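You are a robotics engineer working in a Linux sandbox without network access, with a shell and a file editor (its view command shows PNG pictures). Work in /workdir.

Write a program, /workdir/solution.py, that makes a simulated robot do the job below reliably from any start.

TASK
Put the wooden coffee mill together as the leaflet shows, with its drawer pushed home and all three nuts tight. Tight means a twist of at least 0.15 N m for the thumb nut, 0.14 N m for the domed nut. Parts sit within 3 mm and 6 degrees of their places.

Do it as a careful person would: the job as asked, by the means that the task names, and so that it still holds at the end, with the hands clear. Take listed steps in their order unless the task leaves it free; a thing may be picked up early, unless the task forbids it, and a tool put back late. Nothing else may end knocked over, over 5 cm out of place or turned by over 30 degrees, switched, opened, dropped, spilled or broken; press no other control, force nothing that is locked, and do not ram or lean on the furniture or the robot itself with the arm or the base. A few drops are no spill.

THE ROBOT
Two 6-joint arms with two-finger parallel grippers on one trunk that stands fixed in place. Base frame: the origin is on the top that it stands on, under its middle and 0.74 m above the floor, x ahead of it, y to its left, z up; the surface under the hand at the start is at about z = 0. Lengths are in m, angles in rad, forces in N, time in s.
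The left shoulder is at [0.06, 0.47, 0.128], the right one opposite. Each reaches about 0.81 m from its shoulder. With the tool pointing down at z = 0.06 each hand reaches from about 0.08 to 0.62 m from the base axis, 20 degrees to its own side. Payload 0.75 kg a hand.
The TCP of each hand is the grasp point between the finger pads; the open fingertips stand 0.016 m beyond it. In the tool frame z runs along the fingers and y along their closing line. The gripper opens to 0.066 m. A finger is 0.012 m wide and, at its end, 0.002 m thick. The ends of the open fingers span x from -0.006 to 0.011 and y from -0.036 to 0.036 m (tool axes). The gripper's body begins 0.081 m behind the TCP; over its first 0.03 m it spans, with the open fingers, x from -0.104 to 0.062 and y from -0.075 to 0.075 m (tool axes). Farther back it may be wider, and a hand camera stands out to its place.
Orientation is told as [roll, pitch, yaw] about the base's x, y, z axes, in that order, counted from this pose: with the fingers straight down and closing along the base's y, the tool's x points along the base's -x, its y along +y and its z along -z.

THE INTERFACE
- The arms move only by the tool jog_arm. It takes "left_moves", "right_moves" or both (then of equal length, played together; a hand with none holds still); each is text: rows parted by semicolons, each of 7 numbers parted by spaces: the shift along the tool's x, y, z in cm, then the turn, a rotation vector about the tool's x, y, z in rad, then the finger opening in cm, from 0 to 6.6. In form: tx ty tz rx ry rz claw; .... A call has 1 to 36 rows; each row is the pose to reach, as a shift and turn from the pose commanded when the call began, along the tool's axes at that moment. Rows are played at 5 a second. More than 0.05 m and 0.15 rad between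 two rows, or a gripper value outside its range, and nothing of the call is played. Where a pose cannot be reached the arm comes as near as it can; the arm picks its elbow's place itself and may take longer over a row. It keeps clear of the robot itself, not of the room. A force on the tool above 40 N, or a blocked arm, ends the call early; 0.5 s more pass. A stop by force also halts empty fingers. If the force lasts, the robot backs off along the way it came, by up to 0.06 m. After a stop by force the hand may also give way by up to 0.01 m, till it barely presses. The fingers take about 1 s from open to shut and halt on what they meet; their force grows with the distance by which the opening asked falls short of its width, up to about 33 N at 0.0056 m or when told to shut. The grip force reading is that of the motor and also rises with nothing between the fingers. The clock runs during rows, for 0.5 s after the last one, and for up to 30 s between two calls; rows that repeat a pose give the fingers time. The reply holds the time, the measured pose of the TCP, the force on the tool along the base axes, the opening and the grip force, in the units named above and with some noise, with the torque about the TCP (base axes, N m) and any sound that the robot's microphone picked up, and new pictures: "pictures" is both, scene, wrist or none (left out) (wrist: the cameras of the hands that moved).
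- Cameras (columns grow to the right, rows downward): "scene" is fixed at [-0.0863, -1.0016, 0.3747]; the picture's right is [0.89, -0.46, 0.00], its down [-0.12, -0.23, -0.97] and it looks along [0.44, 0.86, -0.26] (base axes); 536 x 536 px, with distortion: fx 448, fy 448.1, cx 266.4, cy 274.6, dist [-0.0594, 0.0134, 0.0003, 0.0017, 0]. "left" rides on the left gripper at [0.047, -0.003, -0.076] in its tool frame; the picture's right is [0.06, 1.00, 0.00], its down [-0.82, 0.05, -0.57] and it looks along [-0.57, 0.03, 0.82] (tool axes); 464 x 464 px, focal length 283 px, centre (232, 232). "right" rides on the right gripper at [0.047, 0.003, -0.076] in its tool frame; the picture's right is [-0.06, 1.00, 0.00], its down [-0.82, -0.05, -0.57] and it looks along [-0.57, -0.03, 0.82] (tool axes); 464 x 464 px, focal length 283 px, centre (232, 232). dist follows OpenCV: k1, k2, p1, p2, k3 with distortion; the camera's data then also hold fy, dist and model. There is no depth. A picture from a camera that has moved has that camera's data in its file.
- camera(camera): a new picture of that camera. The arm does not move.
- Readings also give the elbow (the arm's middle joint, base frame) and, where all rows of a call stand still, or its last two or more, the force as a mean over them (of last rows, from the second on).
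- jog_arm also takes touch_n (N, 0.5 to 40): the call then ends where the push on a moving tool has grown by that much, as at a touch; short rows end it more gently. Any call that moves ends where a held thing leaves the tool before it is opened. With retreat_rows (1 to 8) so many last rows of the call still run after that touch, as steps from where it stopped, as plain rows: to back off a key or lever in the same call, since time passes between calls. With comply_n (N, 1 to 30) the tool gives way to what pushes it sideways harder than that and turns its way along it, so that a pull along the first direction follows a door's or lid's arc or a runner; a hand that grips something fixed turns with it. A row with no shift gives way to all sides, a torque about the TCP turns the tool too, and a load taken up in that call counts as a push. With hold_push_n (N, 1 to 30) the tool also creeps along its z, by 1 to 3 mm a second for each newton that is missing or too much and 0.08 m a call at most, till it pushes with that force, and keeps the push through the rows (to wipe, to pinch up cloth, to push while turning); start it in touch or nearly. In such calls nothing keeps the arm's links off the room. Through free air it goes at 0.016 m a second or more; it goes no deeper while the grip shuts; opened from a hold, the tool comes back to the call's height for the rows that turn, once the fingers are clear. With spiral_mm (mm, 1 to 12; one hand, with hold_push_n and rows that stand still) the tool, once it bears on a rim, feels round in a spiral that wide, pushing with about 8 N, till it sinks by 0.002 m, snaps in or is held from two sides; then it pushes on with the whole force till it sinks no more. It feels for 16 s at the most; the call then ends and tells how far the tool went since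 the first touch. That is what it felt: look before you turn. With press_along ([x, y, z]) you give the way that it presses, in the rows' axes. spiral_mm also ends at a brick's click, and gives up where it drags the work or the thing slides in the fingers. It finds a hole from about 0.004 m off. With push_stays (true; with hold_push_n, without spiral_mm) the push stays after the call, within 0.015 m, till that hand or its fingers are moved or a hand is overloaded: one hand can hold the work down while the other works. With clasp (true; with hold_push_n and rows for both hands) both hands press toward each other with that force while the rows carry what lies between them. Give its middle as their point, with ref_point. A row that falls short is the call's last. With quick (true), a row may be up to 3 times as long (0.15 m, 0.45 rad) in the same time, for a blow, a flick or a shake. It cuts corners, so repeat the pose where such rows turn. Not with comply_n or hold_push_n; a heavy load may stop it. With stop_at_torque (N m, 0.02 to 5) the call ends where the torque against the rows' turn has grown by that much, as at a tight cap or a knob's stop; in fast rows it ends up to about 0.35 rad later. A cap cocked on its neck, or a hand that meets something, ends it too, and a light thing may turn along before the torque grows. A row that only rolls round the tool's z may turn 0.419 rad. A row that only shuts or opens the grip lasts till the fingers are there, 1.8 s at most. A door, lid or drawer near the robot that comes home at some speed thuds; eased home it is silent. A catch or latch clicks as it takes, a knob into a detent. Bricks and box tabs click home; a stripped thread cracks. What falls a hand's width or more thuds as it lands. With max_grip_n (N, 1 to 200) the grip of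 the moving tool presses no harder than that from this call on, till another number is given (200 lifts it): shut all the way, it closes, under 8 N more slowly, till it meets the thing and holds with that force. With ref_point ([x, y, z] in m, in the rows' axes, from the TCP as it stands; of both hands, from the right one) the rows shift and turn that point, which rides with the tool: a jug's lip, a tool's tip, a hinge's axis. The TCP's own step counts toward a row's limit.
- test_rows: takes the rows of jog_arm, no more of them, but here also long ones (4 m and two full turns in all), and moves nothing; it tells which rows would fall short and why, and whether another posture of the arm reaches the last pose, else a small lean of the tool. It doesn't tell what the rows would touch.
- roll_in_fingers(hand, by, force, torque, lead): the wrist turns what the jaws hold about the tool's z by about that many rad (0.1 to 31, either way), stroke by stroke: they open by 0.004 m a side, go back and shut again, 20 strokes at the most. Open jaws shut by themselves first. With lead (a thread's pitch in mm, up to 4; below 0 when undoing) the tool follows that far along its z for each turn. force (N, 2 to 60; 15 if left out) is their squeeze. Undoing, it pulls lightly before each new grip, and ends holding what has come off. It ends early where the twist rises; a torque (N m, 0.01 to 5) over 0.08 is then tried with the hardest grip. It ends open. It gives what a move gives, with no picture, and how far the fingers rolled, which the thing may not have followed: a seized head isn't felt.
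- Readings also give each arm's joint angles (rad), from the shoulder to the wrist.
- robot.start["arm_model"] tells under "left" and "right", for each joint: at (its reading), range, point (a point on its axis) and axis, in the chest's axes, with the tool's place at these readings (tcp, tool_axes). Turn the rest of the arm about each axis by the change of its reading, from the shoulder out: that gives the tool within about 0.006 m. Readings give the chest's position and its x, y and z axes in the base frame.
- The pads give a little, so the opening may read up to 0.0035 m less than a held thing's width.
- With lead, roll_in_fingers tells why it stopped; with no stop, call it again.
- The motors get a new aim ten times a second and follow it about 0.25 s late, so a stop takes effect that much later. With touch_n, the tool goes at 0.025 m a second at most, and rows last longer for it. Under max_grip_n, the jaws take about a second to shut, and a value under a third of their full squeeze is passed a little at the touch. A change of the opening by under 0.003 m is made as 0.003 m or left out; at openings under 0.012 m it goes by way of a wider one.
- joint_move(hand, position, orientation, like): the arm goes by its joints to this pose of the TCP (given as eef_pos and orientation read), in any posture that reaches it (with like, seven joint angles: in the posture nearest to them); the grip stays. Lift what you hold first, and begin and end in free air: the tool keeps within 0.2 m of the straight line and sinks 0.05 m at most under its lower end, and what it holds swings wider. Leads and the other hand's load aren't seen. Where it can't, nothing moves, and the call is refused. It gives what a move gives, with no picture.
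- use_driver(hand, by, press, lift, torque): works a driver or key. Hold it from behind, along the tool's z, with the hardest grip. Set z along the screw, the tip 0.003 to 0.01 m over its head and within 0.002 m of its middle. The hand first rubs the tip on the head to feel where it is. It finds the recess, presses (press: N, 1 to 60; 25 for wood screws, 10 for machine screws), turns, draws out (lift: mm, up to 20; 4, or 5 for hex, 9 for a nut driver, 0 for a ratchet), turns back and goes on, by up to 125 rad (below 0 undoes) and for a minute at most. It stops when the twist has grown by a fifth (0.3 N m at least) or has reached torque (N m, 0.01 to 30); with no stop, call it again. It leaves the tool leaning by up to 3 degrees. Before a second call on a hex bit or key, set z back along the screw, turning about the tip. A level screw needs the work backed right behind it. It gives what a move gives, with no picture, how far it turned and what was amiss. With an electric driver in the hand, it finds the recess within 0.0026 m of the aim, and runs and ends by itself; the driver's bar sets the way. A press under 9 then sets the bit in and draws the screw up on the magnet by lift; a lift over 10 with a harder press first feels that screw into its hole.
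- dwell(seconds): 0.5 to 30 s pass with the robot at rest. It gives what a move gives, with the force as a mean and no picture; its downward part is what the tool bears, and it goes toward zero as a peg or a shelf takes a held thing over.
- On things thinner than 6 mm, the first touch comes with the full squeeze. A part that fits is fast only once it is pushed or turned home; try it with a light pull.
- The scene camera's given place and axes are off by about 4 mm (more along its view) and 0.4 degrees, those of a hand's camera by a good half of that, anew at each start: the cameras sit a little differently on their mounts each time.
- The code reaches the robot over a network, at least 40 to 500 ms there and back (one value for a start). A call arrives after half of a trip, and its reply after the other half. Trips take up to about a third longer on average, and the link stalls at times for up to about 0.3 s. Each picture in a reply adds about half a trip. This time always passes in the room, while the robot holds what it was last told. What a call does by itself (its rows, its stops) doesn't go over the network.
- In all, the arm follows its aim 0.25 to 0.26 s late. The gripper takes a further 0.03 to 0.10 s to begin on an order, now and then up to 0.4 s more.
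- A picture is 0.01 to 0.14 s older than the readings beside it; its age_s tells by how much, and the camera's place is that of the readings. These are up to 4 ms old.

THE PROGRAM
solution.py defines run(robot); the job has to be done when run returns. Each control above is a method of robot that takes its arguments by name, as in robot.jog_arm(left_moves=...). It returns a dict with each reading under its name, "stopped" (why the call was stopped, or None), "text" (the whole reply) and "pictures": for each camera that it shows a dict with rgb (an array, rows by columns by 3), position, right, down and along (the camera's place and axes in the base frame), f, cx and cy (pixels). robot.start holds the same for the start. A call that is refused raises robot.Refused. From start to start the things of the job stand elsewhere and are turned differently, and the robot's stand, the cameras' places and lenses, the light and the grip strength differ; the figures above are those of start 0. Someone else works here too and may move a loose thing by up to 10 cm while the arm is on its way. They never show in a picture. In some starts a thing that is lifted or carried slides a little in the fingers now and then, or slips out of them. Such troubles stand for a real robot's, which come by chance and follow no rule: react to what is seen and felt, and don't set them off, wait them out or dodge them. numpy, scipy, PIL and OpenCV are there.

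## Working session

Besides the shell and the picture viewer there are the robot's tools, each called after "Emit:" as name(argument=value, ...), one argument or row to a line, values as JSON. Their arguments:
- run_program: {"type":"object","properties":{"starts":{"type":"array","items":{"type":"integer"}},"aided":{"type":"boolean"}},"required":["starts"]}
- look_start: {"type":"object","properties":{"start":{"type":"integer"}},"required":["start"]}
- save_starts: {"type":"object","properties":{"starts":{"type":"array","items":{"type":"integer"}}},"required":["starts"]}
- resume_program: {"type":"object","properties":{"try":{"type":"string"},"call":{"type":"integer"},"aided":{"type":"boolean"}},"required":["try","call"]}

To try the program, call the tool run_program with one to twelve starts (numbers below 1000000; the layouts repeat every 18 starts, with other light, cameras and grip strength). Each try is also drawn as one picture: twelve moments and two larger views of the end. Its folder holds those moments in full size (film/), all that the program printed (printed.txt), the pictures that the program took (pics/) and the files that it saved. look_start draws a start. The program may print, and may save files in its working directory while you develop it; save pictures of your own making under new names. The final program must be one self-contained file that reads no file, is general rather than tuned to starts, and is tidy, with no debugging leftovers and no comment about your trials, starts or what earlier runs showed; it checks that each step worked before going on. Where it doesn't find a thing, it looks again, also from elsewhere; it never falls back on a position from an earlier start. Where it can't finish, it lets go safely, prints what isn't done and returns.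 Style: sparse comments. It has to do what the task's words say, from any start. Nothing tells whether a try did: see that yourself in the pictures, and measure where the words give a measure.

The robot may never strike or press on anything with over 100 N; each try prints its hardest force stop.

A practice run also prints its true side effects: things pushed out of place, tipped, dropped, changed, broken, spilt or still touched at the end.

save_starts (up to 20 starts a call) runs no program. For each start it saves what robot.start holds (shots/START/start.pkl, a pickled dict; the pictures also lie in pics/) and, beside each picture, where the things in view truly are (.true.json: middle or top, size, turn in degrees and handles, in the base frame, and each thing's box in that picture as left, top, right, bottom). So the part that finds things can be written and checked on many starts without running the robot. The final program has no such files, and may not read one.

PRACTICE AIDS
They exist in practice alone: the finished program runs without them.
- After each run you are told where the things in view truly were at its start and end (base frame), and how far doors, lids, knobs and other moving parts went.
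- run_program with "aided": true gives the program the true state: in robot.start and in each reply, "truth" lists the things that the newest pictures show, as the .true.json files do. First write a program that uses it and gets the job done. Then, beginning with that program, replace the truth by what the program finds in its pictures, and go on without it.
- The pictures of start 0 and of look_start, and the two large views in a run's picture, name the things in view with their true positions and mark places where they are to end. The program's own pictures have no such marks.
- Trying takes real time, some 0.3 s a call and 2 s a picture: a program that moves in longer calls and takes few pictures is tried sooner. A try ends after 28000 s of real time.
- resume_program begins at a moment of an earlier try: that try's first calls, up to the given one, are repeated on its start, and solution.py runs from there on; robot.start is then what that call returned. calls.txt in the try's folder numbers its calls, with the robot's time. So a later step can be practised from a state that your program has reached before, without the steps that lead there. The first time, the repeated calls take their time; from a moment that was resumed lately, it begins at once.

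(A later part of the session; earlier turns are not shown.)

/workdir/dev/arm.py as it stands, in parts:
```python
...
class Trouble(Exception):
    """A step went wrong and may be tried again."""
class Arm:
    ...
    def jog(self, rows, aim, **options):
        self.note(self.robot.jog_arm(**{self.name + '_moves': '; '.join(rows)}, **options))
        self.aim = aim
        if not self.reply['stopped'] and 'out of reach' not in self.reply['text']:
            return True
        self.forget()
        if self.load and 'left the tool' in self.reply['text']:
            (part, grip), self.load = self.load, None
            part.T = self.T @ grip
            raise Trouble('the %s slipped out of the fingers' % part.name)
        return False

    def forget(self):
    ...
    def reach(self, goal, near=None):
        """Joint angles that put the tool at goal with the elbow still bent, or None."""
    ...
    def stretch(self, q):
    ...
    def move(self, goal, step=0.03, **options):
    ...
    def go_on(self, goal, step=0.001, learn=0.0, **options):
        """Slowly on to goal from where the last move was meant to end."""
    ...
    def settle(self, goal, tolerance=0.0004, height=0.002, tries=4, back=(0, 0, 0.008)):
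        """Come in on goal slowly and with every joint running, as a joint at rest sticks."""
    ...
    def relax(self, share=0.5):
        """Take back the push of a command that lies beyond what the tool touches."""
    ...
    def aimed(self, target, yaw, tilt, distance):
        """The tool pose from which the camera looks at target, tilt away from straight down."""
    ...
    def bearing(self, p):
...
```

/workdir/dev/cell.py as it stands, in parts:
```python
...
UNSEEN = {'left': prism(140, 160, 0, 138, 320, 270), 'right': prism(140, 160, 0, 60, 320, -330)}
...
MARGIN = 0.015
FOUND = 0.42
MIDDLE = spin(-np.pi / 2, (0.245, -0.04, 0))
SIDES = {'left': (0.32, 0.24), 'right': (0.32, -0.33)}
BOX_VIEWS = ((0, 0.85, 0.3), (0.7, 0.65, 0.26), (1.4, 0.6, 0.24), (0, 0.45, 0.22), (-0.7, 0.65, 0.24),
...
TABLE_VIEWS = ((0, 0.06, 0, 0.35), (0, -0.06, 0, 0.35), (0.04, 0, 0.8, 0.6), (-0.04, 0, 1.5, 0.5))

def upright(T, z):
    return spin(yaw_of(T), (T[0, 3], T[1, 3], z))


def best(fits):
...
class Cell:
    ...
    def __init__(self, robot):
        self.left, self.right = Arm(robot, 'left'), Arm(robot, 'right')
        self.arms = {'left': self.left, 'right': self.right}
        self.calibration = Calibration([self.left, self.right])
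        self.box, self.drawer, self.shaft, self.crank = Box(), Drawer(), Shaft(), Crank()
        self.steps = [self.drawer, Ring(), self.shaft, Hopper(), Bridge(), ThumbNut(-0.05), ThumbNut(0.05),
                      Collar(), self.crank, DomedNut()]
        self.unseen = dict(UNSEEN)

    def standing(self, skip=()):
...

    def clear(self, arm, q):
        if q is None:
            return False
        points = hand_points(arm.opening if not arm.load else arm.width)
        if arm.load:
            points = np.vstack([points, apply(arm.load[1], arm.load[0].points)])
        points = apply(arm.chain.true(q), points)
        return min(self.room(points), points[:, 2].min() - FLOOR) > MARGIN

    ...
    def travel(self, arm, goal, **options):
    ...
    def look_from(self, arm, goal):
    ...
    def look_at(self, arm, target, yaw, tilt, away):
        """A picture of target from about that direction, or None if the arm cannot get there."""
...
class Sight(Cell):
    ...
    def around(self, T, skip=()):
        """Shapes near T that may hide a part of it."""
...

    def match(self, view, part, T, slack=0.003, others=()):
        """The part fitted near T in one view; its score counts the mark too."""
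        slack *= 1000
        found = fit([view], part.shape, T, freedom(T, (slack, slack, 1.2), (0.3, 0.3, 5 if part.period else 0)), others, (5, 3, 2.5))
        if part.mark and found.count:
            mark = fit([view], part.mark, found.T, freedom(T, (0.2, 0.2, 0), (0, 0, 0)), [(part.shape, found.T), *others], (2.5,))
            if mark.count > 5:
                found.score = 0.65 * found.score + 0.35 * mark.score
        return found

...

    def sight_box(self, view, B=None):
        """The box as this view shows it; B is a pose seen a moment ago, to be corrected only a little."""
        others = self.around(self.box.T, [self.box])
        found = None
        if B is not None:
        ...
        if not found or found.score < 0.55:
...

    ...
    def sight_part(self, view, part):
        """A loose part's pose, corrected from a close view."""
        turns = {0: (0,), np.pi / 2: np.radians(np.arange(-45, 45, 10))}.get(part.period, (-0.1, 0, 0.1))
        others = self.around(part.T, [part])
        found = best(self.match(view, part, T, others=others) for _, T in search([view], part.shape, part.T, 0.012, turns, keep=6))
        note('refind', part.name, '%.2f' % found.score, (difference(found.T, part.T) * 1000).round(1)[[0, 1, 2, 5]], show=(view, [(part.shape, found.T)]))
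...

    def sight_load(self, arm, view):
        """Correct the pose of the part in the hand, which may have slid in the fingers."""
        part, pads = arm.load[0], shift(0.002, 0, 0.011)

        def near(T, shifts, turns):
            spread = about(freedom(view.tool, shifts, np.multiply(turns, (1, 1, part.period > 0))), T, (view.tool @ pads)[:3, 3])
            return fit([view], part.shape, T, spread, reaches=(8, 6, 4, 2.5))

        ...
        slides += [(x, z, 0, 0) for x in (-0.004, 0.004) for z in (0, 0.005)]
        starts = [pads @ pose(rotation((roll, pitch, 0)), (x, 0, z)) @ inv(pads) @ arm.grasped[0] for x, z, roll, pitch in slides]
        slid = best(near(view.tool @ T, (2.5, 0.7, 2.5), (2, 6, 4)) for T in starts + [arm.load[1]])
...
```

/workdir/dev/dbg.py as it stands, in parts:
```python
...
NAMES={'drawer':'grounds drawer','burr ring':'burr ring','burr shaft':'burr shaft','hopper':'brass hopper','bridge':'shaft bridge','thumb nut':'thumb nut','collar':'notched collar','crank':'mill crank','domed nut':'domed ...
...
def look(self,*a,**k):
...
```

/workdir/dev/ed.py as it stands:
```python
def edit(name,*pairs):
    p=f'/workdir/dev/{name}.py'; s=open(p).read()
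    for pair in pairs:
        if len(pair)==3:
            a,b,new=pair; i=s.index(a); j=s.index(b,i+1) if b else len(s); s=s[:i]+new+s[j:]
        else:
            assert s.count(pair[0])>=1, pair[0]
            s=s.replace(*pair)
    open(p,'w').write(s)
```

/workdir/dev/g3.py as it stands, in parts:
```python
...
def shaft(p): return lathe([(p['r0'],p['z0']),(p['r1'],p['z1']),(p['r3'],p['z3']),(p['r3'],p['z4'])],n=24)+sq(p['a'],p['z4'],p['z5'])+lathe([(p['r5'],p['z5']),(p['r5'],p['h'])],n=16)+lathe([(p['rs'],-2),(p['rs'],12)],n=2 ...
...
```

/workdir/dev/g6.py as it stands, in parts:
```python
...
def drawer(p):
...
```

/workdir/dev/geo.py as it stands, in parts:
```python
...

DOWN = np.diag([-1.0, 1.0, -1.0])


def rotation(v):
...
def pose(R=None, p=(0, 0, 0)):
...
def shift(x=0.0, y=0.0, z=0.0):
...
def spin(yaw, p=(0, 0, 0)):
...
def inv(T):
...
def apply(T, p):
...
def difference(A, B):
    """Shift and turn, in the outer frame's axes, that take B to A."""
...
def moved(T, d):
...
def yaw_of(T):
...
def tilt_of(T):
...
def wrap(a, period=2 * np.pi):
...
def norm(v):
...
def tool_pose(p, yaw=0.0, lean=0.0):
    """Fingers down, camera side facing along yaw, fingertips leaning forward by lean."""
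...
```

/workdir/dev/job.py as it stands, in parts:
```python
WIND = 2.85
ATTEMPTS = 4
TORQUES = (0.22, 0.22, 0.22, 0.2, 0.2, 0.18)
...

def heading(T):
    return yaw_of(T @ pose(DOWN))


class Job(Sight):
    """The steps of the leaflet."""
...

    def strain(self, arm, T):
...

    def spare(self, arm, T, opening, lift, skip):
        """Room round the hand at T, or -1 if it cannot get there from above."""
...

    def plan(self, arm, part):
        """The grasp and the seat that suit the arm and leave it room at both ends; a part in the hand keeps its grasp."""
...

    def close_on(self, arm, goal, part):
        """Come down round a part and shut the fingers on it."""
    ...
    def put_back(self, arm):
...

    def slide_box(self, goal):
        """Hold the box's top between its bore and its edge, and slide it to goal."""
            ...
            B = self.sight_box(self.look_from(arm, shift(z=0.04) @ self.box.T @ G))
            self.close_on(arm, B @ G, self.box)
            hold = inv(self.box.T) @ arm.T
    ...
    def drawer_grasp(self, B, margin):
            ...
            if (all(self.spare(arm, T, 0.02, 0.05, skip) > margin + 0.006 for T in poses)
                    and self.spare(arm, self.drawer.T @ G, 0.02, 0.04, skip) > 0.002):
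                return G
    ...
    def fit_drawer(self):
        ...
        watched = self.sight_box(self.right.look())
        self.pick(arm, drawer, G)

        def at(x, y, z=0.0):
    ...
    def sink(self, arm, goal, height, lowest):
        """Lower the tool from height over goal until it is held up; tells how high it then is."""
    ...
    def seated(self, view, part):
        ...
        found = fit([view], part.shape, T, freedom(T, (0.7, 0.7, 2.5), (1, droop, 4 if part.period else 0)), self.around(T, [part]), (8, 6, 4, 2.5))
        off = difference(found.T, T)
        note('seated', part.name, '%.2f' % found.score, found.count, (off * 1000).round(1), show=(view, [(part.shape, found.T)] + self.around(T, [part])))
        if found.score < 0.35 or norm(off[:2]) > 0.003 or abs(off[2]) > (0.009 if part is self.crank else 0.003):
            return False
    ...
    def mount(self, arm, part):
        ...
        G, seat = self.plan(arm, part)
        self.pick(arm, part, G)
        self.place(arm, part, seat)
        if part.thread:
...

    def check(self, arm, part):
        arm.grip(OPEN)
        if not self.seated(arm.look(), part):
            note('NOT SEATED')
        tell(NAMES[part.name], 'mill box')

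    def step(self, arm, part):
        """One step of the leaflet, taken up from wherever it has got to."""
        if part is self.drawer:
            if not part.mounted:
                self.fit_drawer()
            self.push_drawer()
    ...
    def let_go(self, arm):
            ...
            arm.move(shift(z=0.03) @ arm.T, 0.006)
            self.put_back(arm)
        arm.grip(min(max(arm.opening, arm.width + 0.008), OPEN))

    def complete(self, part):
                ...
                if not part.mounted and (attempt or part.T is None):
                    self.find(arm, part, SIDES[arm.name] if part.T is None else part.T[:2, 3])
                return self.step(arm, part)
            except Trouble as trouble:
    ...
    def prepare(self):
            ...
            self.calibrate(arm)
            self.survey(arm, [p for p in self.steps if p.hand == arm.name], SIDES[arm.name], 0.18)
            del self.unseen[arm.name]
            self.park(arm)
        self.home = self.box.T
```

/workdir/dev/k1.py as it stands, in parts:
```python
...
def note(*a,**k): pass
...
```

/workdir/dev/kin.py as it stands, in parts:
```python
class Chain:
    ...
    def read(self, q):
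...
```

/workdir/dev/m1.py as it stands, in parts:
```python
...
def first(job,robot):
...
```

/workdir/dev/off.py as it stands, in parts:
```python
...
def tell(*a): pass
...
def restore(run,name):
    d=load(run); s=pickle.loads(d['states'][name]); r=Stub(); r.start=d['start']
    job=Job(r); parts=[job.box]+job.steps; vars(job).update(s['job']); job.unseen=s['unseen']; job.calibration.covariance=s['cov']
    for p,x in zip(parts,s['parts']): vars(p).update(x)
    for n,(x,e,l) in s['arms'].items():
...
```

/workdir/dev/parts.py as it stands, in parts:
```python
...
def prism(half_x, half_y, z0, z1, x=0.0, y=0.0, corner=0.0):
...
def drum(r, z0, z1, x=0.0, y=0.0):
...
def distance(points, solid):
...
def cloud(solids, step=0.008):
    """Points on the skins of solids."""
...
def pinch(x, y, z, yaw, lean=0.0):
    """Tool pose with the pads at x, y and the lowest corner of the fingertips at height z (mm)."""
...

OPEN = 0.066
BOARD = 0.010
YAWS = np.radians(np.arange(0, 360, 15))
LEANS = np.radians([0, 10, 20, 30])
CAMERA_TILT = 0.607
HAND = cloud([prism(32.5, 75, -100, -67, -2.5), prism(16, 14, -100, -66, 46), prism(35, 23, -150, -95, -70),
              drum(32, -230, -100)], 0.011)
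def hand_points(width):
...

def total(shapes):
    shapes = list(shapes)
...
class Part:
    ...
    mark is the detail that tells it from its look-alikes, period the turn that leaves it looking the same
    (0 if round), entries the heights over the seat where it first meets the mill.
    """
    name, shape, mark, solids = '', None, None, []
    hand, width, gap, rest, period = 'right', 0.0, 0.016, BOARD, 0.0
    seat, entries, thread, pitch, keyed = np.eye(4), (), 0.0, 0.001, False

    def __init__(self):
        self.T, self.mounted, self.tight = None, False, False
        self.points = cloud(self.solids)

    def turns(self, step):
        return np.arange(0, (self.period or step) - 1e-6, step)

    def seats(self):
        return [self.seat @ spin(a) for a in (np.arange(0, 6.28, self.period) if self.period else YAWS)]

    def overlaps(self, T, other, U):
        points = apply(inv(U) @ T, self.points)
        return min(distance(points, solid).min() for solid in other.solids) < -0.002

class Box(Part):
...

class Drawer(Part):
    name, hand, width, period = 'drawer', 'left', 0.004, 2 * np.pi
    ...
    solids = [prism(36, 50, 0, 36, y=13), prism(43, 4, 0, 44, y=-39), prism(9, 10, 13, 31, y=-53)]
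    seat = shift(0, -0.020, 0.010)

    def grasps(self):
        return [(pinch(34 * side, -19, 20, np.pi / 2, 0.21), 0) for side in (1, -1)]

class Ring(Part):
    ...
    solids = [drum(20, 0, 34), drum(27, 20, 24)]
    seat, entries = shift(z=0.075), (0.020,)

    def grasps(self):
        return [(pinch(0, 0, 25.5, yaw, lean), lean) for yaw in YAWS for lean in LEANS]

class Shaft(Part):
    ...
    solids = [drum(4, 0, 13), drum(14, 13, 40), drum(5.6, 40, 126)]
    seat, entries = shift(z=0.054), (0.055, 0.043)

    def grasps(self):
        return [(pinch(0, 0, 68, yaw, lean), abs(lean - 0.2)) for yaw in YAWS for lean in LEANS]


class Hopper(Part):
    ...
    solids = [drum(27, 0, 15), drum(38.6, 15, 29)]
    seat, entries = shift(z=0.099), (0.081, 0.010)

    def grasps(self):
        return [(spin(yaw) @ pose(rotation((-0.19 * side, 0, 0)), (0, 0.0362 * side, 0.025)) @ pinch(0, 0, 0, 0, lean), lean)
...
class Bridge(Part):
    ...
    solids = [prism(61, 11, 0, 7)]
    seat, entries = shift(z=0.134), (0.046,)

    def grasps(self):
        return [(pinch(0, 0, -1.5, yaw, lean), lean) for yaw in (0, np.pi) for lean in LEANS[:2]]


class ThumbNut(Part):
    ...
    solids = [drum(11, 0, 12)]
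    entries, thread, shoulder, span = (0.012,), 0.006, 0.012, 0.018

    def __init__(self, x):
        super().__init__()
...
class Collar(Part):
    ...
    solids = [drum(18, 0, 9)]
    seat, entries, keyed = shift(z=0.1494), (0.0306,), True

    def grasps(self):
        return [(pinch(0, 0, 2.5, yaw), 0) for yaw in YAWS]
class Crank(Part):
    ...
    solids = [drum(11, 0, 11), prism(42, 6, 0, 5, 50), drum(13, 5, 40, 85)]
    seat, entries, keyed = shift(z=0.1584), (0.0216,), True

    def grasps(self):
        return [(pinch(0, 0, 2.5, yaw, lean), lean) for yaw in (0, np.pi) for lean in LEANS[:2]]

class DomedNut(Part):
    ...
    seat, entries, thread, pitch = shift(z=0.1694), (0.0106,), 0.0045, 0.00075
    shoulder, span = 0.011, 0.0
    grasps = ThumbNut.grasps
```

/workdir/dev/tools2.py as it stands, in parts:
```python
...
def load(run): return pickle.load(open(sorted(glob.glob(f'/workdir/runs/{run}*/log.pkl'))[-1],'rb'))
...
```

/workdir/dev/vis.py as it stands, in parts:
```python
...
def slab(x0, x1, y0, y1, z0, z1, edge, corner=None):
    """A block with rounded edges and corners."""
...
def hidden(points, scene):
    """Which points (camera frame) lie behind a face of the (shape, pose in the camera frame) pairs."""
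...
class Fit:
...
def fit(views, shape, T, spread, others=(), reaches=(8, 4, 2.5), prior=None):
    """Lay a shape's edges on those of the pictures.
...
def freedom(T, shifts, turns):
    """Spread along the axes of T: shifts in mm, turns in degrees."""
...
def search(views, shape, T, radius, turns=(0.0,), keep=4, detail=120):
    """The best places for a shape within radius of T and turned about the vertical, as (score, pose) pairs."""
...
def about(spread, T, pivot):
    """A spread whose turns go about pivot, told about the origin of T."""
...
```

View /workdir/v/a.png

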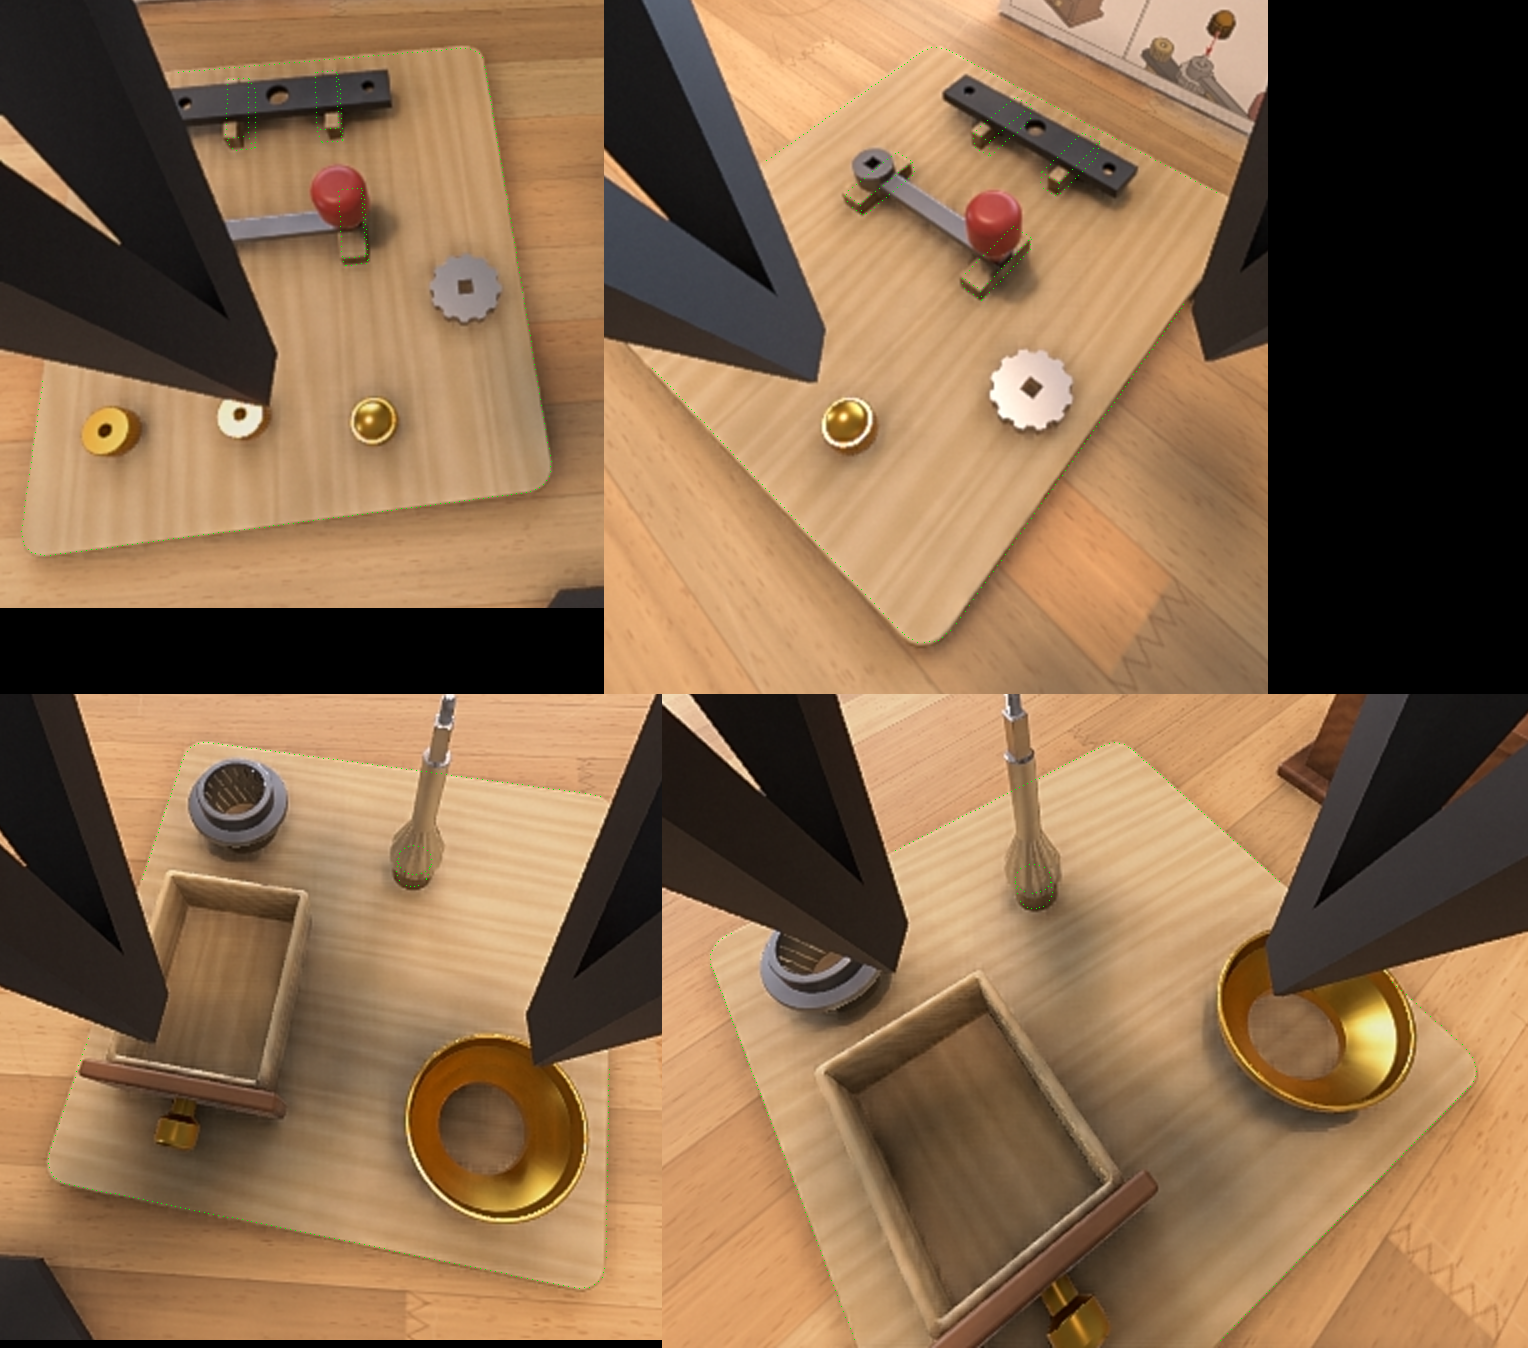

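```bash
cd /workdir; cat > dev/x1.py <<'E'
exec(open('dev/ed.py').read())
edit('geo',("DOWN = np.diag([-1.0, 1.0, -1.0])\n","DOWN = np.diag([-1.0, 1.0, -1.0])\nUP = np.array([0.0, 0.0, 1.0])\n"))
edit('parts',
("OPEN = 0.066\n","OPEN = 0.066\nPADS = shift(0.0025, 0, 0.011)\n"),
("CAMERA_TILT = 0.607\n","""ALL_ROUND = np.radians(np.arange(-180, 180, 10))
FROM_BELOW = ALL_ROUND[np.abs(ALL_ROUND) > 1.5]
ACROSS = [spin(yaw) for yaw in YAWS]
ENDWISE = [pose(rotation((side * np.pi / 2, 0, 0))) for side in (1, -1)]
CAMERA_TILT = 0.607
"""),
("def total(shapes):",'''def straddles(centre, width, frames, leans=ALL_ROUND):
    """(Tool pose, width) pairs for pads that close on centre (mm) along the y axes of the frames."""
    return [(shift(*np.divide(centre, 1000)) @ frame @ tool_pose((0, 0, 0), 0, lean) @ inv(PADS), width / 1000)
            for frame in frames for lean in leans]


def total(shapes):'''),
("""    (0 if round), entries the heights over the seat where it first meets the mill.
""","""    (0 if round), entries the heights over the seat where it first meets the mill. falls are the turns
    (degrees about x and y) at which it can lie, holds the ways to take it for turning it over.
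"""),
("""0.0, 0.001, False

    def __init__(self):
        self.T, self.mounted, self.tight = None, False, False
        self.points = cloud(self.solids)
""","""0.0, 0.001, False
    falls, holds = (), []

    def __init__(self):
        self.T, self.origin = None, None
        self.mounted = self.tight = self.astray = False
        self.points = cloud(self.solids)
        self.middle = (self.shape.points.min(0) + self.shape.points.max(0)) / 2
        self.radius = np.linalg.norm(self.shape.points - self.middle, axis=1).max()

    def postures(self):
        \"\"\"The ways it can rest on a flat top, with its middle over the origin.\"\"\"
        turned = [pose(rotation(np.radians([x, y, 0]))) for x, y in ((0, 0), *self.falls)]
        return [shift(*-apply(T, self.middle)[:2], -apply(T, self.shape.points)[:, 2].min()) @ T for T in turned]
"""),
("class Drawer(Part):","""class LeftBoard(Part):
    shape = slab(-130, 130, -130, 130, 0, 10, 1, 12)
    solids = [prism(130, 130, 0, 10), drum(10, 10, 24, 20, 60)]


class RightBoard(Part):
    shape = slab(-120, 120, -130, 130, 0, 10, 1, 12)
    solids = [prism(120, 130, 0, 10), prism(4, 15, 10, 22, -25, 90), prism(4, 15, 10, 22, 25, 90),
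              prism(6, 20, 10, 20, -50, 12), prism(6, 20, 10, 20, 35, 12)]


class Drawer(Part):"""),
("    seat = shift(0, -0.020, 0.010)\n","""    seat = shift(0, -0.020, 0.010)
    falls = (0, 90), (0, -90)
    holds = straddles((30, 0, 18), 36.5, ENDWISE) + straddles((-30, 0, 18), 36.5, ENDWISE)
"""),
("    seat, entries = shift(z=0.075), (0.020,)\n","""    seat, entries = shift(z=0.075), (0.020,)
    falls = (0, 70.5), (0, 125), (0, 180)
    holds = straddles((0, 0, 9), 40, ACROSS, FROM_BELOW) + straddles((0, 0, 17), 34, ENDWISE)
"""),
("""    seat, entries = shift(z=0.054), (0.055, 0.043)

    def grasps(self):
        return [(pinch(0, 0, 68, yaw, lean), abs(lean - 0.2)) for yaw in YAWS for lean in LEANS]
""","""    seat, entries, falls = shift(z=0.054), (0.055, 0.043), ((0, 96.5),)

    def grasps(self):
        leans = LEANS if tilt_of(self.T) < 0.5 else np.radians(np.arange(-70, 56, 5))
        return [(pinch(0, 0, 68, yaw, lean), abs(lean - 0.2)) for yaw in YAWS for lean in leans]
"""),
("    seat, entries = shift(z=0.099), (0.081, 0.010)\n","""    seat, entries = shift(z=0.099), (0.081, 0.010)
    falls, holds = ((0, 66.4), (0, 180)), straddles((0, 0, 4), 53.6, ACROSS, FROM_BELOW)
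"""),
("""    seat, entries = shift(z=0.134), (0.046,)

    def grasps(self):
        return [(pinch(0, 0, -1.5, yaw, lean), lean) for yaw in (0, np.pi) for lean in LEANS[:2]]
""","""    seat, entries = shift(z=0.134), (0.046,)
    falls, holds = ((90, 0),), straddles((0, 0, 3.5), 7, ENDWISE)

    def grasps(self):
        return [(pinch(0, 0, z, yaw, lean), lean + (z > 0)) for z in (-1.5, 1.5) for yaw in (0, np.pi) for lean in LEANS[:2]]
"""),
("    entries, thread, shoulder, span = (0.012,), 0.006, 0.012, 0.018\n","""    entries, thread, shoulder, span = (0.012,), 0.006, 0.012, 0.018
    falls, holds = ((0, 90),), straddles((0, 0, 6), 22, ACROSS) + straddles((0, 0, 6), 12, ENDWISE)
"""),
("    seat, entries, keyed = shift(z=0.1494), (0.0306,), True\n","""    seat, entries, keyed = shift(z=0.1494), (0.0306,), True
    falls, holds = ((0, 90),), straddles((0, 0, 4.5), 35, ACROSS) + straddles((0, 0, 4.5), 9, ENDWISE)
"""),
("    seat, entries, keyed = shift(z=0.1584), (0.0216,), True\n","""    seat, entries, keyed = shift(z=0.1584), (0.0216,), True
    falls = (90, 0), (-90, 0)
    holds = straddles((85, 0, 27), 26, [spin(np.pi / 2), spin(-np.pi / 2)]) + straddles((0, 0, 5.5), 11, ENDWISE)
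"""),
("    shoulder, span = 0.011, 0.0\n","""    shoulder, span = 0.011, 0.0
    falls, holds = ((0, 90), (0, 123)), straddles((0, 0, 5.5), 22, ACROSS) + straddles((0, 0, 9.5), 19, ENDWISE)
"""),
)
edit('arm',
("""        if not self.reply['stopped'] and 'out of reach' not in self.reply['text']:
            return True
        self.forget()
        if self.load and 'left the tool' in self.reply['text']:
""","""        slipped = self.load and ('left the tool' in self.reply['text'] or self.width < 0.0003)
        if not (slipped or self.reply['stopped'] or 'out of reach' in self.reply['text']):
            return True
        self.forget()
        if slipped:
"""))
edit('cell',
("FOUND = 0.42\n","FOUND = 0.42\nSURE = 0.52\n"),
("\n\ndef upright(T, z):","CLOSE_VIEWS = ((0, 0.6), (1, 0.6), (-1, 0.6), (0, 0.15), (2, 0.6), (-2, 0.6), (1.2, 0.2), (-1.2, 0.2), (3, 0.5))\n\n\ndef upright(T, z):"),
("        self.unseen = dict(UNSEEN)\n","        self.boards = {'left': LeftBoard(), 'right': RightBoard()}\n        self.unseen = dict(UNSEEN)\n"),
("    def clear(self, arm, q):",'''    def ground(self, points):
        """Each point's distance from the table and the boards."""
        return np.min([points[:, 2]] + [distance(apply(inv(board.T), points), solid) for board in self.boards.values()
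                                        if board.T is not None for solid in board.solids], axis=0)

    def clear(self, arm, q):'''),
("    def match(self, view","    def sight_box(self, view, B=None):",'''    def match(self, view, part, T, others=()):
        """The part fitted near T in one view; its score counts the mark too."""
        turn = 5 if part.period or abs(T[2, 2]) < 0.9 else 0
        found = fit([view], part.shape, T, freedom(np.eye(4), (3, 3, 1.2), (0.3, 0.3, turn)), others, (5, 3, 2.5))
        if part.mark and found.count:
            mark = fit([view], part.mark, found.T, freedom(T, (0.2, 0.2, 0), (0, 0, 0)), [(part.shape, found.T), *others], (2.5,))
            if mark.count > 5:
                found.score = 0.65 * found.score + 0.35 * mark.score
        return found

    def judge(self, views, part, T):
        """The part slid along its ground to suit all the views."""
        fits = [self.match(view, part, T, self.around(T, [part])) for view in views]
        counts, scores = np.array([(f.count, f.score) for f in fits]).T
        shares = np.where(counts > 0.4 * counts.max(), counts / max(counts.max(), 20), 0)
        weights = shares * scores ** 4 + 1e-9
        step = weights @ [difference(f.T, T) for f in fits] / weights.sum()
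        return Fit(moved(T, step * (1, 1, 0, 0, 0, 1)), (shares @ scores + 0.15) / (shares.sum() + 0.5), counts.sum())

    def candidates(self, views, part, place, radius, heights, postures=(np.eye(4),)):
        """Likely poses of a part that rests at one of the heights, the best first."""
        found = []
        for posture in postures:
            turns = part.turns(np.radians(7.5 if part.period > 2 else 30))
            if abs(posture[2, 2]) < 0.99:
                turns = np.arange(0, 2 * np.pi, min(0.4, 0.007 / part.radius))
            for z in heights:
                places = search(views, part.shape.at(posture), shift(*place[:2], z), radius, turns, keep=6, detail=60)
                found += [self.judge(views, part, T @ posture) for _, T in places if self.vacant(part, T @ posture)]
        return sorted(found, key=lambda f: -f.score)

    def vacant(self, part, T):
        return self.room(apply(T, [part.middle]), [part]) > 0.002

    def table_views(self, arm, place):
        arm.opening = OPEN
        views = [self.look_at(arm, (place[0] + x, place[1] + y * arm.side, BOARD), -turn * arm.side, tilt, 0.3)
                 for x, y, turn, tilt in TABLE_VIEWS]
        return [view for view in views if view]

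    def survey(self, arm):
        """Look over an arm's side of the table and share out what is seen among its parts."""
        place, board = SIDES[arm.name], self.boards[arm.name]
        views = self.table_views(arm, place)
        if not views:
            raise Trouble('the %s camera cannot look over its side' % arm.name)
        places = search(views, board.shape, spin(yaw_of(MIDDLE), (*place, 0)), 0.1, np.radians(np.arange(-21, 22, 3.5)), detail=80)
        found = best(fit(views, board.shape, T, freedom(T, (4, 4, 0), (0, 0, 2))) for _, T in places)
        note('survey board', '%.2f' % found.score)
        board.T = found.T if found.score > FOUND else None
        choices = [(0.0, [])]
        for part in (p for p in self.steps if p.hand == arm.name):
            found = self.candidates(views, part, place, 0.18, [part.rest])
            if best(found).score < FOUND:
                found = self.candidates(views, part, place, 0.18, {BOARD, 0.0} - {part.rest})
            note('survey', part.name, *['%.2f' % f.score for f in found[:5]])
            choices += [(gain + f.score - FOUND, taken + [(part, f.T)]) for gain, taken in choices for f in found[:5]
                        if f.score > FOUND and not any(part.overlaps(f.T, p, U) or p.overlaps(U, part, f.T)
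                                                       or norm((f.T - U)[:2, 3]) < 0.015 for p, U in taken)]
            choices = sorted(choices, key=lambda c: -c[0])[:40]
        for part, T in choices[0][1]:
            part.T = T
        del self.unseen[arm.name]

    def close_views(self, arm, target, away):
        """Three pictures of target from different sides, with the box out of the way."""
        arm.opening, views = OPEN, []
        for turn, tilt in CLOSE_VIEWS:
            yaw = arm.bearing(target) - turn * arm.side
            eye = (arm.aimed(target, yaw, tilt, away) @ arm.mount)[:3, 3]
            if len(views) < 3 and not hidden(np.array([target - eye]), [(Box.shape, shift(*-eye) @ self.box.T)])[0]:
                views += filter(None, [self.look_at(arm, target, yaw, tilt, away)])
        return views

    def inspect(self, arm, part, place, radius):
        """Look closely at a place, on the table or on the mill; tells whether the part is there, however it lies."""
        on_mill = np.abs(apply(inv(self.box.T), place)[:2]).max() < 0.06
        target = np.r_[place[:2], 0.12 if on_mill else BOARD + part.middle[2] / 2]
        views = self.close_views(arm, target, 0.14 + radius + part.radius / 2)
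        if len(views) < 2:
            return False
        if on_mill:
            seat = self.sight_box(views[0]) @ part.seat
            found = self.candidates(views, part, self.box.T[:2, 3], 0.07, [0.095], part.postures())[:2]
            for height in np.arange(0, max(part.entries, default=0) + 0.004, 0.005):
                places = search(views, part.shape, shift(z=height) @ seat, 0.012, part.turns(0.13), keep=1, detail=60)
                found += [self.judge(views, part, T) for _, T in places]
        else:
            found = self.candidates(views, part, place, radius, {0.0, BOARD, part.rest}, part.postures())
        found.sort(key=lambda f: -f.score)
        resting, leaning = best(found), best(self.lean_fit(views, part, f.T) for f in found[:3])
        found = leaning if leaning.score > resting.score + 0.04 else resting
        note('inspect', part.name, len(views), '%.2f/%.2f' % (resting.score, leaning.score), found.count, 'tilt %.0f' % np.degrees(tilt_of(found.T)), (apply(found.T, part.middle) * 1000).round(), show=(views[0], [(part.shape, found.T)]))
        if found.score < SURE or found.count < 80:
            return False
        part.T, part.astray = found.T, True
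        return True

    def lean_fit(self, views, part, T):
        """The part fitted near T at any height and slant."""
        middle, others = apply(T, part.middle), self.around(T, [part])
        spread = about(freedom(np.eye(4), (4, 4, 5), (10, 10, 10)), T, middle)
        step = min(0.35, 0.012 / part.radius)
        starts = [shift(*middle) @ pose(rotation((x, y, 0))) @ shift(*-middle) @ T
                  for x, y in step * np.array([(0, 0), (1, 0), (-1, 0), (0, 1), (0, -1)])]
        found = best(fit(views, part.shape, S, spread, others, (10, 7, 4)) for S in starts)
        return self.judge(views, part, fit(views, part.shape, found.T, spread, others, (5, 3, 2.5)).T)

    def find(self, arm, part):
        """Look for a part where it was last, then along its way, on the mill and round about."""
        centre, side = self.box.T[:3, 3], np.r_[SIDES[arm.name], 0]
        regions = [side, centre + (-0.1, 0.08 * arm.side, 0), centre + (0.15, 0.08 * arm.side, 0)]
        last, part.T = part.T, None
        if last is not None:
            last = apply(last, part.middle)
            if self.inspect(arm, part, last, 0.04):
                return
            regions.insert(0, last if part.origin is None else (last + part.origin) / 2)
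        tried = []
        for region in regions:
            views = self.table_views(arm, region)
            found = self.candidates(views, part, region, 0.17, (0.0, BOARD), part.postures()) if views else []
            note('scan', part.name, region[:2], *['%.2f' % f.score for f in found[:5]])
            for f in found[:6]:
                place = apply(f.T, part.middle)
                if f.score > max(0.3, found[0].score - 0.1) and all(norm(place - p) > 0.025 for p in tried):
                    tried.append(place)
                    if self.inspect(arm, part, place, 0.02):
                        return
            if region is regions[0] and self.inspect(arm, part, centre, 0.06):
                return
        raise Trouble('the %s is not to be seen' % part.name)

'''),
("""        others = self.around(part.T, [part])
        found = best(self.match(view, part, T, others=others) for""","""        turns = turns if tilt_of(part.T) < 0.1 else (0,)
        others = self.around(part.T, [part])
        found = best(self.match(view, part, T, others) for"""),
("        part, pads = arm.load[0], shift(0.002, 0, 0.011)\n","        part = arm.load[0]\n"),
("(view.tool @ pads)","(view.tool @ PADS)"),
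("[pads @ pose(rotation((roll, pitch, 0)), (x, 0, z)) @ inv(pads) @","[PADS @ pose(rotation((roll, pitch, 0)), (x, 0, z)) @ inv(PADS) @"),
)
edit('job',
("class Job(Sight):",'''def way_out(part, T):
    """The way by which the hand at T comes and goes: straight up, or along its fingers from a part that lies aslant."""
    return UP if tilt_of(part.T) < 0.1 else -T[:3, 2]


def over_ground(distances, points):
    """The least of the hand points' distances, with more to spare far from the pads."""
    return (distances - 0.05 * np.linalg.norm(points - PADS[:3, 3], axis=1)).min()


class Job(Sight):'''),
("    def plan(self, arm, part):","    def close_on(self, arm, goal, part):",'''    def leeway(self, arm, part, G, opening):
        """Room round the hand as it takes a part; where that has strayed, the ground and the way in count too."""
        T = part.T @ G
        if not part.astray:
            return self.spare(arm, T, opening, 0.04, [part])
        points, before = hand_points(opening), shift(*0.04 * way_out(part, T)) @ T
        room = over_ground(self.ground(apply(T, points)), points) if T[2, 2] < -0.4 else -1
        if room <= 0 or any(q is None or q[4] < 0.3 for q in (arm.reach(T), arm.reach(before))):
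            return -1
        return min(room, self.spare(arm, T, opening, 0.04, [part]), self.room(apply(before, hand_points(OPEN)), [part]))

    def burden(self, arm, room, T):
        """What speaks against a pose that leaves the hand so much room and takes it as far as T."""
        if room <= 0:
            return np.inf
        return 300 * max(0, 0.004 - room) + 40 * max(0, arm.stretch(arm.reach(T)) - 0.575)

    def plan(self, arm, part):
        """The grasp and the seat that suit the arm and leave it room at both ends; a part in the hand keeps its grasp."""
        known, lift = {}, part.entries[0] + 0.02

        def once(T, rise, room):
            key = (T.round(4) + 0.0).tobytes()
            if key not in known:
                known[key] = self.burden(arm, room(), shift(z=rise) @ T)
            return known[key]

        key = spin(wrap(yaw_of(inv(self.box.T) @ self.shaft.T), np.pi / 2) if part.keyed else 0)
        options = [(2 * cost + 0.15 * self.strain(arm, part.T @ G) + 0.5 * self.strain(arm, self.box.T @ seat @ key @ G), G, seat @ key)
                   for G, cost in ([(inv(arm.load[1]), 0)] if arm.load else part.grasps()) for seat in part.seats()]
        choice = np.inf, None, None
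        for cost, G, seat in sorted(options, key=lambda o: o[0]):
            T = self.box.T @ seat @ G
            if cost < choice[0] and not arm.load:
                cost += once(part.T @ G, 0.04, lambda: self.leeway(arm, part, G, part.width + part.gap))
            if cost < choice[0]:
                cost += once(T, lift, lambda: self.spare(arm, T, part.width + 0.008, lift, [part]))
            if cost < choice[0]:
                choice = cost, G, seat
        if choice[1] is None:
            raise NoGrasp('there is no way to take the %s to its place' % part.name)
        note('plan', part.name, 'cost %.2f' % choice[0], 'yaw', np.degrees([heading(part.T @ choice[1]), heading(self.box.T @ choice[2] @ choice[1])]).round(), 'lean', np.degrees(tilt_of(choice[1] @ pose(DOWN))).round())
        return choice[1:]

'''),
("    def close_on(self, arm, goal, part):","    def slide_box(self, goal):",'''    def close_on(self, arm, goal, width, gap, up=UP):
        """Come down round something that wide and shut the fingers on it."""
        def height():
            return (arm.T - goal)[:3, 3] @ up

        arm.opening = min(width + gap, OPEN)
        arm.settle(shift(*0.016 * up) @ goal, 0.0006, back=0.008 * up)
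        arm.go_on(shift(*0.005 * up) @ goal, 0.0015, learn=0.7)
        arm.go_on(goal)
        if height() > 0.0015:
            arm.go_on(shift(*-0.002 * up) @ goal)
        arm.relax(-0.4)
        if height() > 0.004:
            raise Trouble('the %s fingers met something' % arm.name)
        arm.grip(0)
        note('closed', (difference(arm.T, goal) * 1000).round(1)[:3], 'width', arm.width, arm.reply[arm.name + '_gripper_force'])
        if not max(width - 0.004, 0.0004) < arm.width < width + 0.004:
            arm.grip(min(width + gap, OPEN))
            arm.move(shift(*0.03 * up) @ arm.T, 0.005)
            raise Trouble('the %s fingers missed their hold' % arm.name)

    def pick(self, arm, part, G, width):
        up, arm.opening = way_out(part, part.T @ G), OPEN
        part.T = self.sight_part(self.look_from(arm, shift(*0.04 * up) @ part.T @ G), part)
        arm.opening = np.clip(width + part.gap, 0.03, OPEN)
        arm.move(shift(*0.022 * up) @ part.T @ G, 0.008, hold=2)
        if norm(difference(self.sight_part(arm.look(), part), part.T)[:2]) > 0.003:
            raise Trouble('the %s has moved' % part.name)
        self.close_on(arm, part.T @ G, width, part.gap, up)
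        grip = inv(arm.T) @ part.T
        grip[1, 3] = inv(G)[1, 3]
        arm.load, arm.grasped, part.origin = (part, grip), [grip], apply(part.T, part.middle)
        arm.move(shift(z=0.03) @ arm.T, 0.006)
        self.sight_load(arm, arm.look())

    def set_down(self, arm, T, gap=0.008):
        goal = T @ inv(arm.load[1])
        self.travel(arm, shift(z=0.03) @ goal)
        arm.settle(shift(z=0.011) @ goal, 0.001)
        self.sink(arm, goal, 0.011, 0.0)
        self.release(arm, gap)

    def release(self, arm, gap=0.008):
        part, grip = arm.load
        part.T, arm.load = arm.T @ grip, None
        arm.opening = min(arm.width + 0.001 + gap, OPEN)
        arm.relax(0)
        arm.move(shift(*0.025 * way_out(part, arm.T)) @ arm.T, 0.005)

    def turn_over(self, arm, part):
        """Move a part that cannot be mounted from where it lies to a free spot, and leave it as upright as may be."""
        slants = [tool_pose((0, 0, 0), 0, lean) @ pose(rotation((roll, 0, 0)))
                  for lean in np.radians(np.arange(-55, 61, 5)) for roll in np.radians([0, 20, -20, 40, -40])]
        slants = [U for U in slants if U[2, 2] < -0.49]
        ups, leans = np.array([U[2, :3] for U in slants]), np.arccos([-U[2, 2] for U in slants])
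        lowest, options = {}, []
        for G, width in part.holds + [(G, part.width) for G, _ in part.grasps()]:
            T = part.T @ G
            if T[2, 2] > -0.49 or abs(T[2, 1]) > 0.25:
                continue
            if width not in lowest:
                points = hand_points(min(width + 0.016, OPEN))
                lowest[width] = np.array([over_ground(points @ up, points) for up in ups]) - 0.001
            foot = (apply(inv(G), part.shape.points) @ ups.T).min(0)
            costs = np.arccos(np.clip(ups @ G[2, :3], -1, 1)) + 100 * np.maximum(foot - lowest[width], 0) + 0.3 * leans
            k = (costs + 0.5 * np.abs(ups[:, 1])).argmin()
            cost = costs[k] + 0.5 * abs(ups[k, 1]) + 0.3 * np.arccos(-T[2, 2]) + abs(T[2, 1]) + 0.04 * self.strain(arm, T)
            options.append((cost, G, width, shift(z=-min(foot[k], lowest[width][k])) @ slants[k] @ inv(G)))
        choice = np.inf, None, None, None
        for cost, G, width, posture in sorted(options, key=lambda o: o[0]):
            if cost < choice[0]:
                cost += 0.3 * self.burden(arm, self.leeway(arm, part, G, min(width + part.gap, OPEN)), shift(z=0.04) @ part.T @ G)
            if cost < choice[0]:
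                choice = cost, G, width, posture
        _, G, width, posture = choice
        if G is None:
            raise Trouble('the %s lies where the fingers cannot take it' % part.name)
        spot = self.free_spot(arm, part, posture, G)
        note('turn over', part.name, 'cost %.2f' % choice[0], 'width', width, 'tilts', np.degrees([tilt_of(part.T), tilt_of(spot)]).round(), 'leans', np.degrees([tilt_of(X @ G @ pose(DOWN)) for X in (part.T, spot)]).round(), spot[:3, 3])
        self.pick(arm, part, G, width)
        self.set_down(arm, spot, 0.016)

    def free_spot(self, arm, part, posture, G):
        """Where on its board a part may be put down in that posture."""
        board = self.boards[arm.name]
        posture = shift(*-apply(posture, part.middle)[:2]) @ posture
        grid = np.arange(-0.09, 0.1, 0.02)
        spots = [] if board.T is None else [board.T @ spin(yaw, (x, y, BOARD)) @ posture for x in grid for y in grid for yaw in YAWS[::2]]
        for T in sorted(spots, key=lambda T: 8 * norm((T - board.T)[:2, 3]) + self.strain(arm, T @ G)):
            points = apply(T, part.points)
            local, hand = apply(inv(board.T), points), apply(inv(board.T) @ T @ G, hand_points(OPEN))
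            if ((np.abs(local[:, :2]) < board.solids[0][3:5] - 0.02).all() and self.room(points, [part]) > 0.03
                    and all(distance(local, s).min() > 0.02 and distance(hand, s).min() > 0.008 for s in board.solids[1:])
                    and self.spare(arm, T @ G, OPEN, 0.04, [part]) > 0.012 and arm.reach(T @ G)[4] > 0.35):
                return T
        raise Trouble('there is no free spot for the %s' % part.name)

    def retrieve(self, arm, part):
        """Find a part that has strayed, and turn it over until it can be taken to its place."""
        for _ in range(4):
            self.find(arm, part)
            tell(NAMES[part.name], 'mill box')
            if not part.thread and self.at_seat(part, part.T):
                part.mounted = True
                return
            if self.takeable(arm, part):
                return
            self.turn_over(arm, part)
        raise Trouble('the %s does not come upright' % part.name)

    def takeable(self, arm, part):
        if part is self.drawer:
            return any(self.leeway(arm, part, G, 0.02) > 0.002 for G, _ in part.grasps())
        try:
            return bool(self.plan(arm, part))
        except NoGrasp:
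            return False

    def at_seat(self, part, T):
        off = difference(T, self.box.T @ part.seat)
        return norm(off[:2]) < 0.003 and abs(off[2]) < (0.009 if part is self.crank else 0.003) and tilt_of(T) < 0.12

'''),
("WIND = 2.85\n","WIND = 2.85\n"),
("def heading(T):",'class NoGrasp(Trouble):\n    """A part cannot be taken to its place as it lies."""\n\n\ndef heading(T):'),
("self.close_on(arm, B @ G, self.box)","self.close_on(arm, B @ G, self.box.width, self.box.gap)"),
("and self.spare(arm, self.drawer.T @ G, 0.02, 0.04, skip) > 0.002):","and self.leeway(arm, self.drawer, G, 0.02) > 0.002):"),
("self.pick(arm, drawer, G)","self.pick(arm, drawer, G, drawer.width)"),
("self.pick(arm, part, G)\n","self.pick(arm, part, G, part.width)\n"),
("""        off = difference(found.T, T)
        note('seated', part.name, '%.2f' % found.score, found.count, (off * 1000).round(1),""","""        note('seated', part.name, '%.2f' % found.score, found.count, (difference(found.T, T) * 1000).round(1),"""),
("if found.score < 0.35 or norm(off[:2]) > 0.003 or abs(off[2]) > (0.009 if part is self.crank else 0.003):","if found.score < 0.35 or not self.at_seat(part, self.box.T @ inv(B) @ found.T):"),
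("    def check(self, arm, part):","    def step(self, arm, part):",'''    def check(self, arm, part):
        """See that a part sits in its place, from a second side if need be."""
        arm.grip(OPEN)
        seated = self.seated(arm.look(), part)
        tell(NAMES[part.name], 'mill box')
        target = apply(self.box.T @ part.seat, part.middle)
        if not seated and not any(self.seated(view, part) for view in self.close_views(arm, target, 0.18)):
            part.mounted = part.tight = False
            raise Trouble('the %s does not sit in its place' % part.name)

'''),
("            self.put_back(arm)\n","            self.set_down(arm, arm.load[0].T)\n"),
("                    self.find(arm, part, SIDES[arm.name] if part.T is None else part.T[:2, 3])\n","                    self.retrieve(arm, part)\n"),
("""            self.survey(arm, [p for p in self.steps if p.hand == arm.name], SIDES[arm.name], 0.18)
            del self.unseen[arm.name]
""","            self.survey(arm)\n"),
)
edit('dbg',("parts=[job.box]+job.steps\n","parts=[job.box]+job.steps+list(job.boards.values())\n"),("parts=[job.box]+job.steps;","parts=[job.box]+job.steps+list(job.boards.values());"))
edit('off',("parts=[job.box]+job.steps;","parts=[job.box]+job.steps+list(job.boards.values());"))
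E
python3 dev/x1.py && ./b m5
```

```text
ok 2033 lines
```

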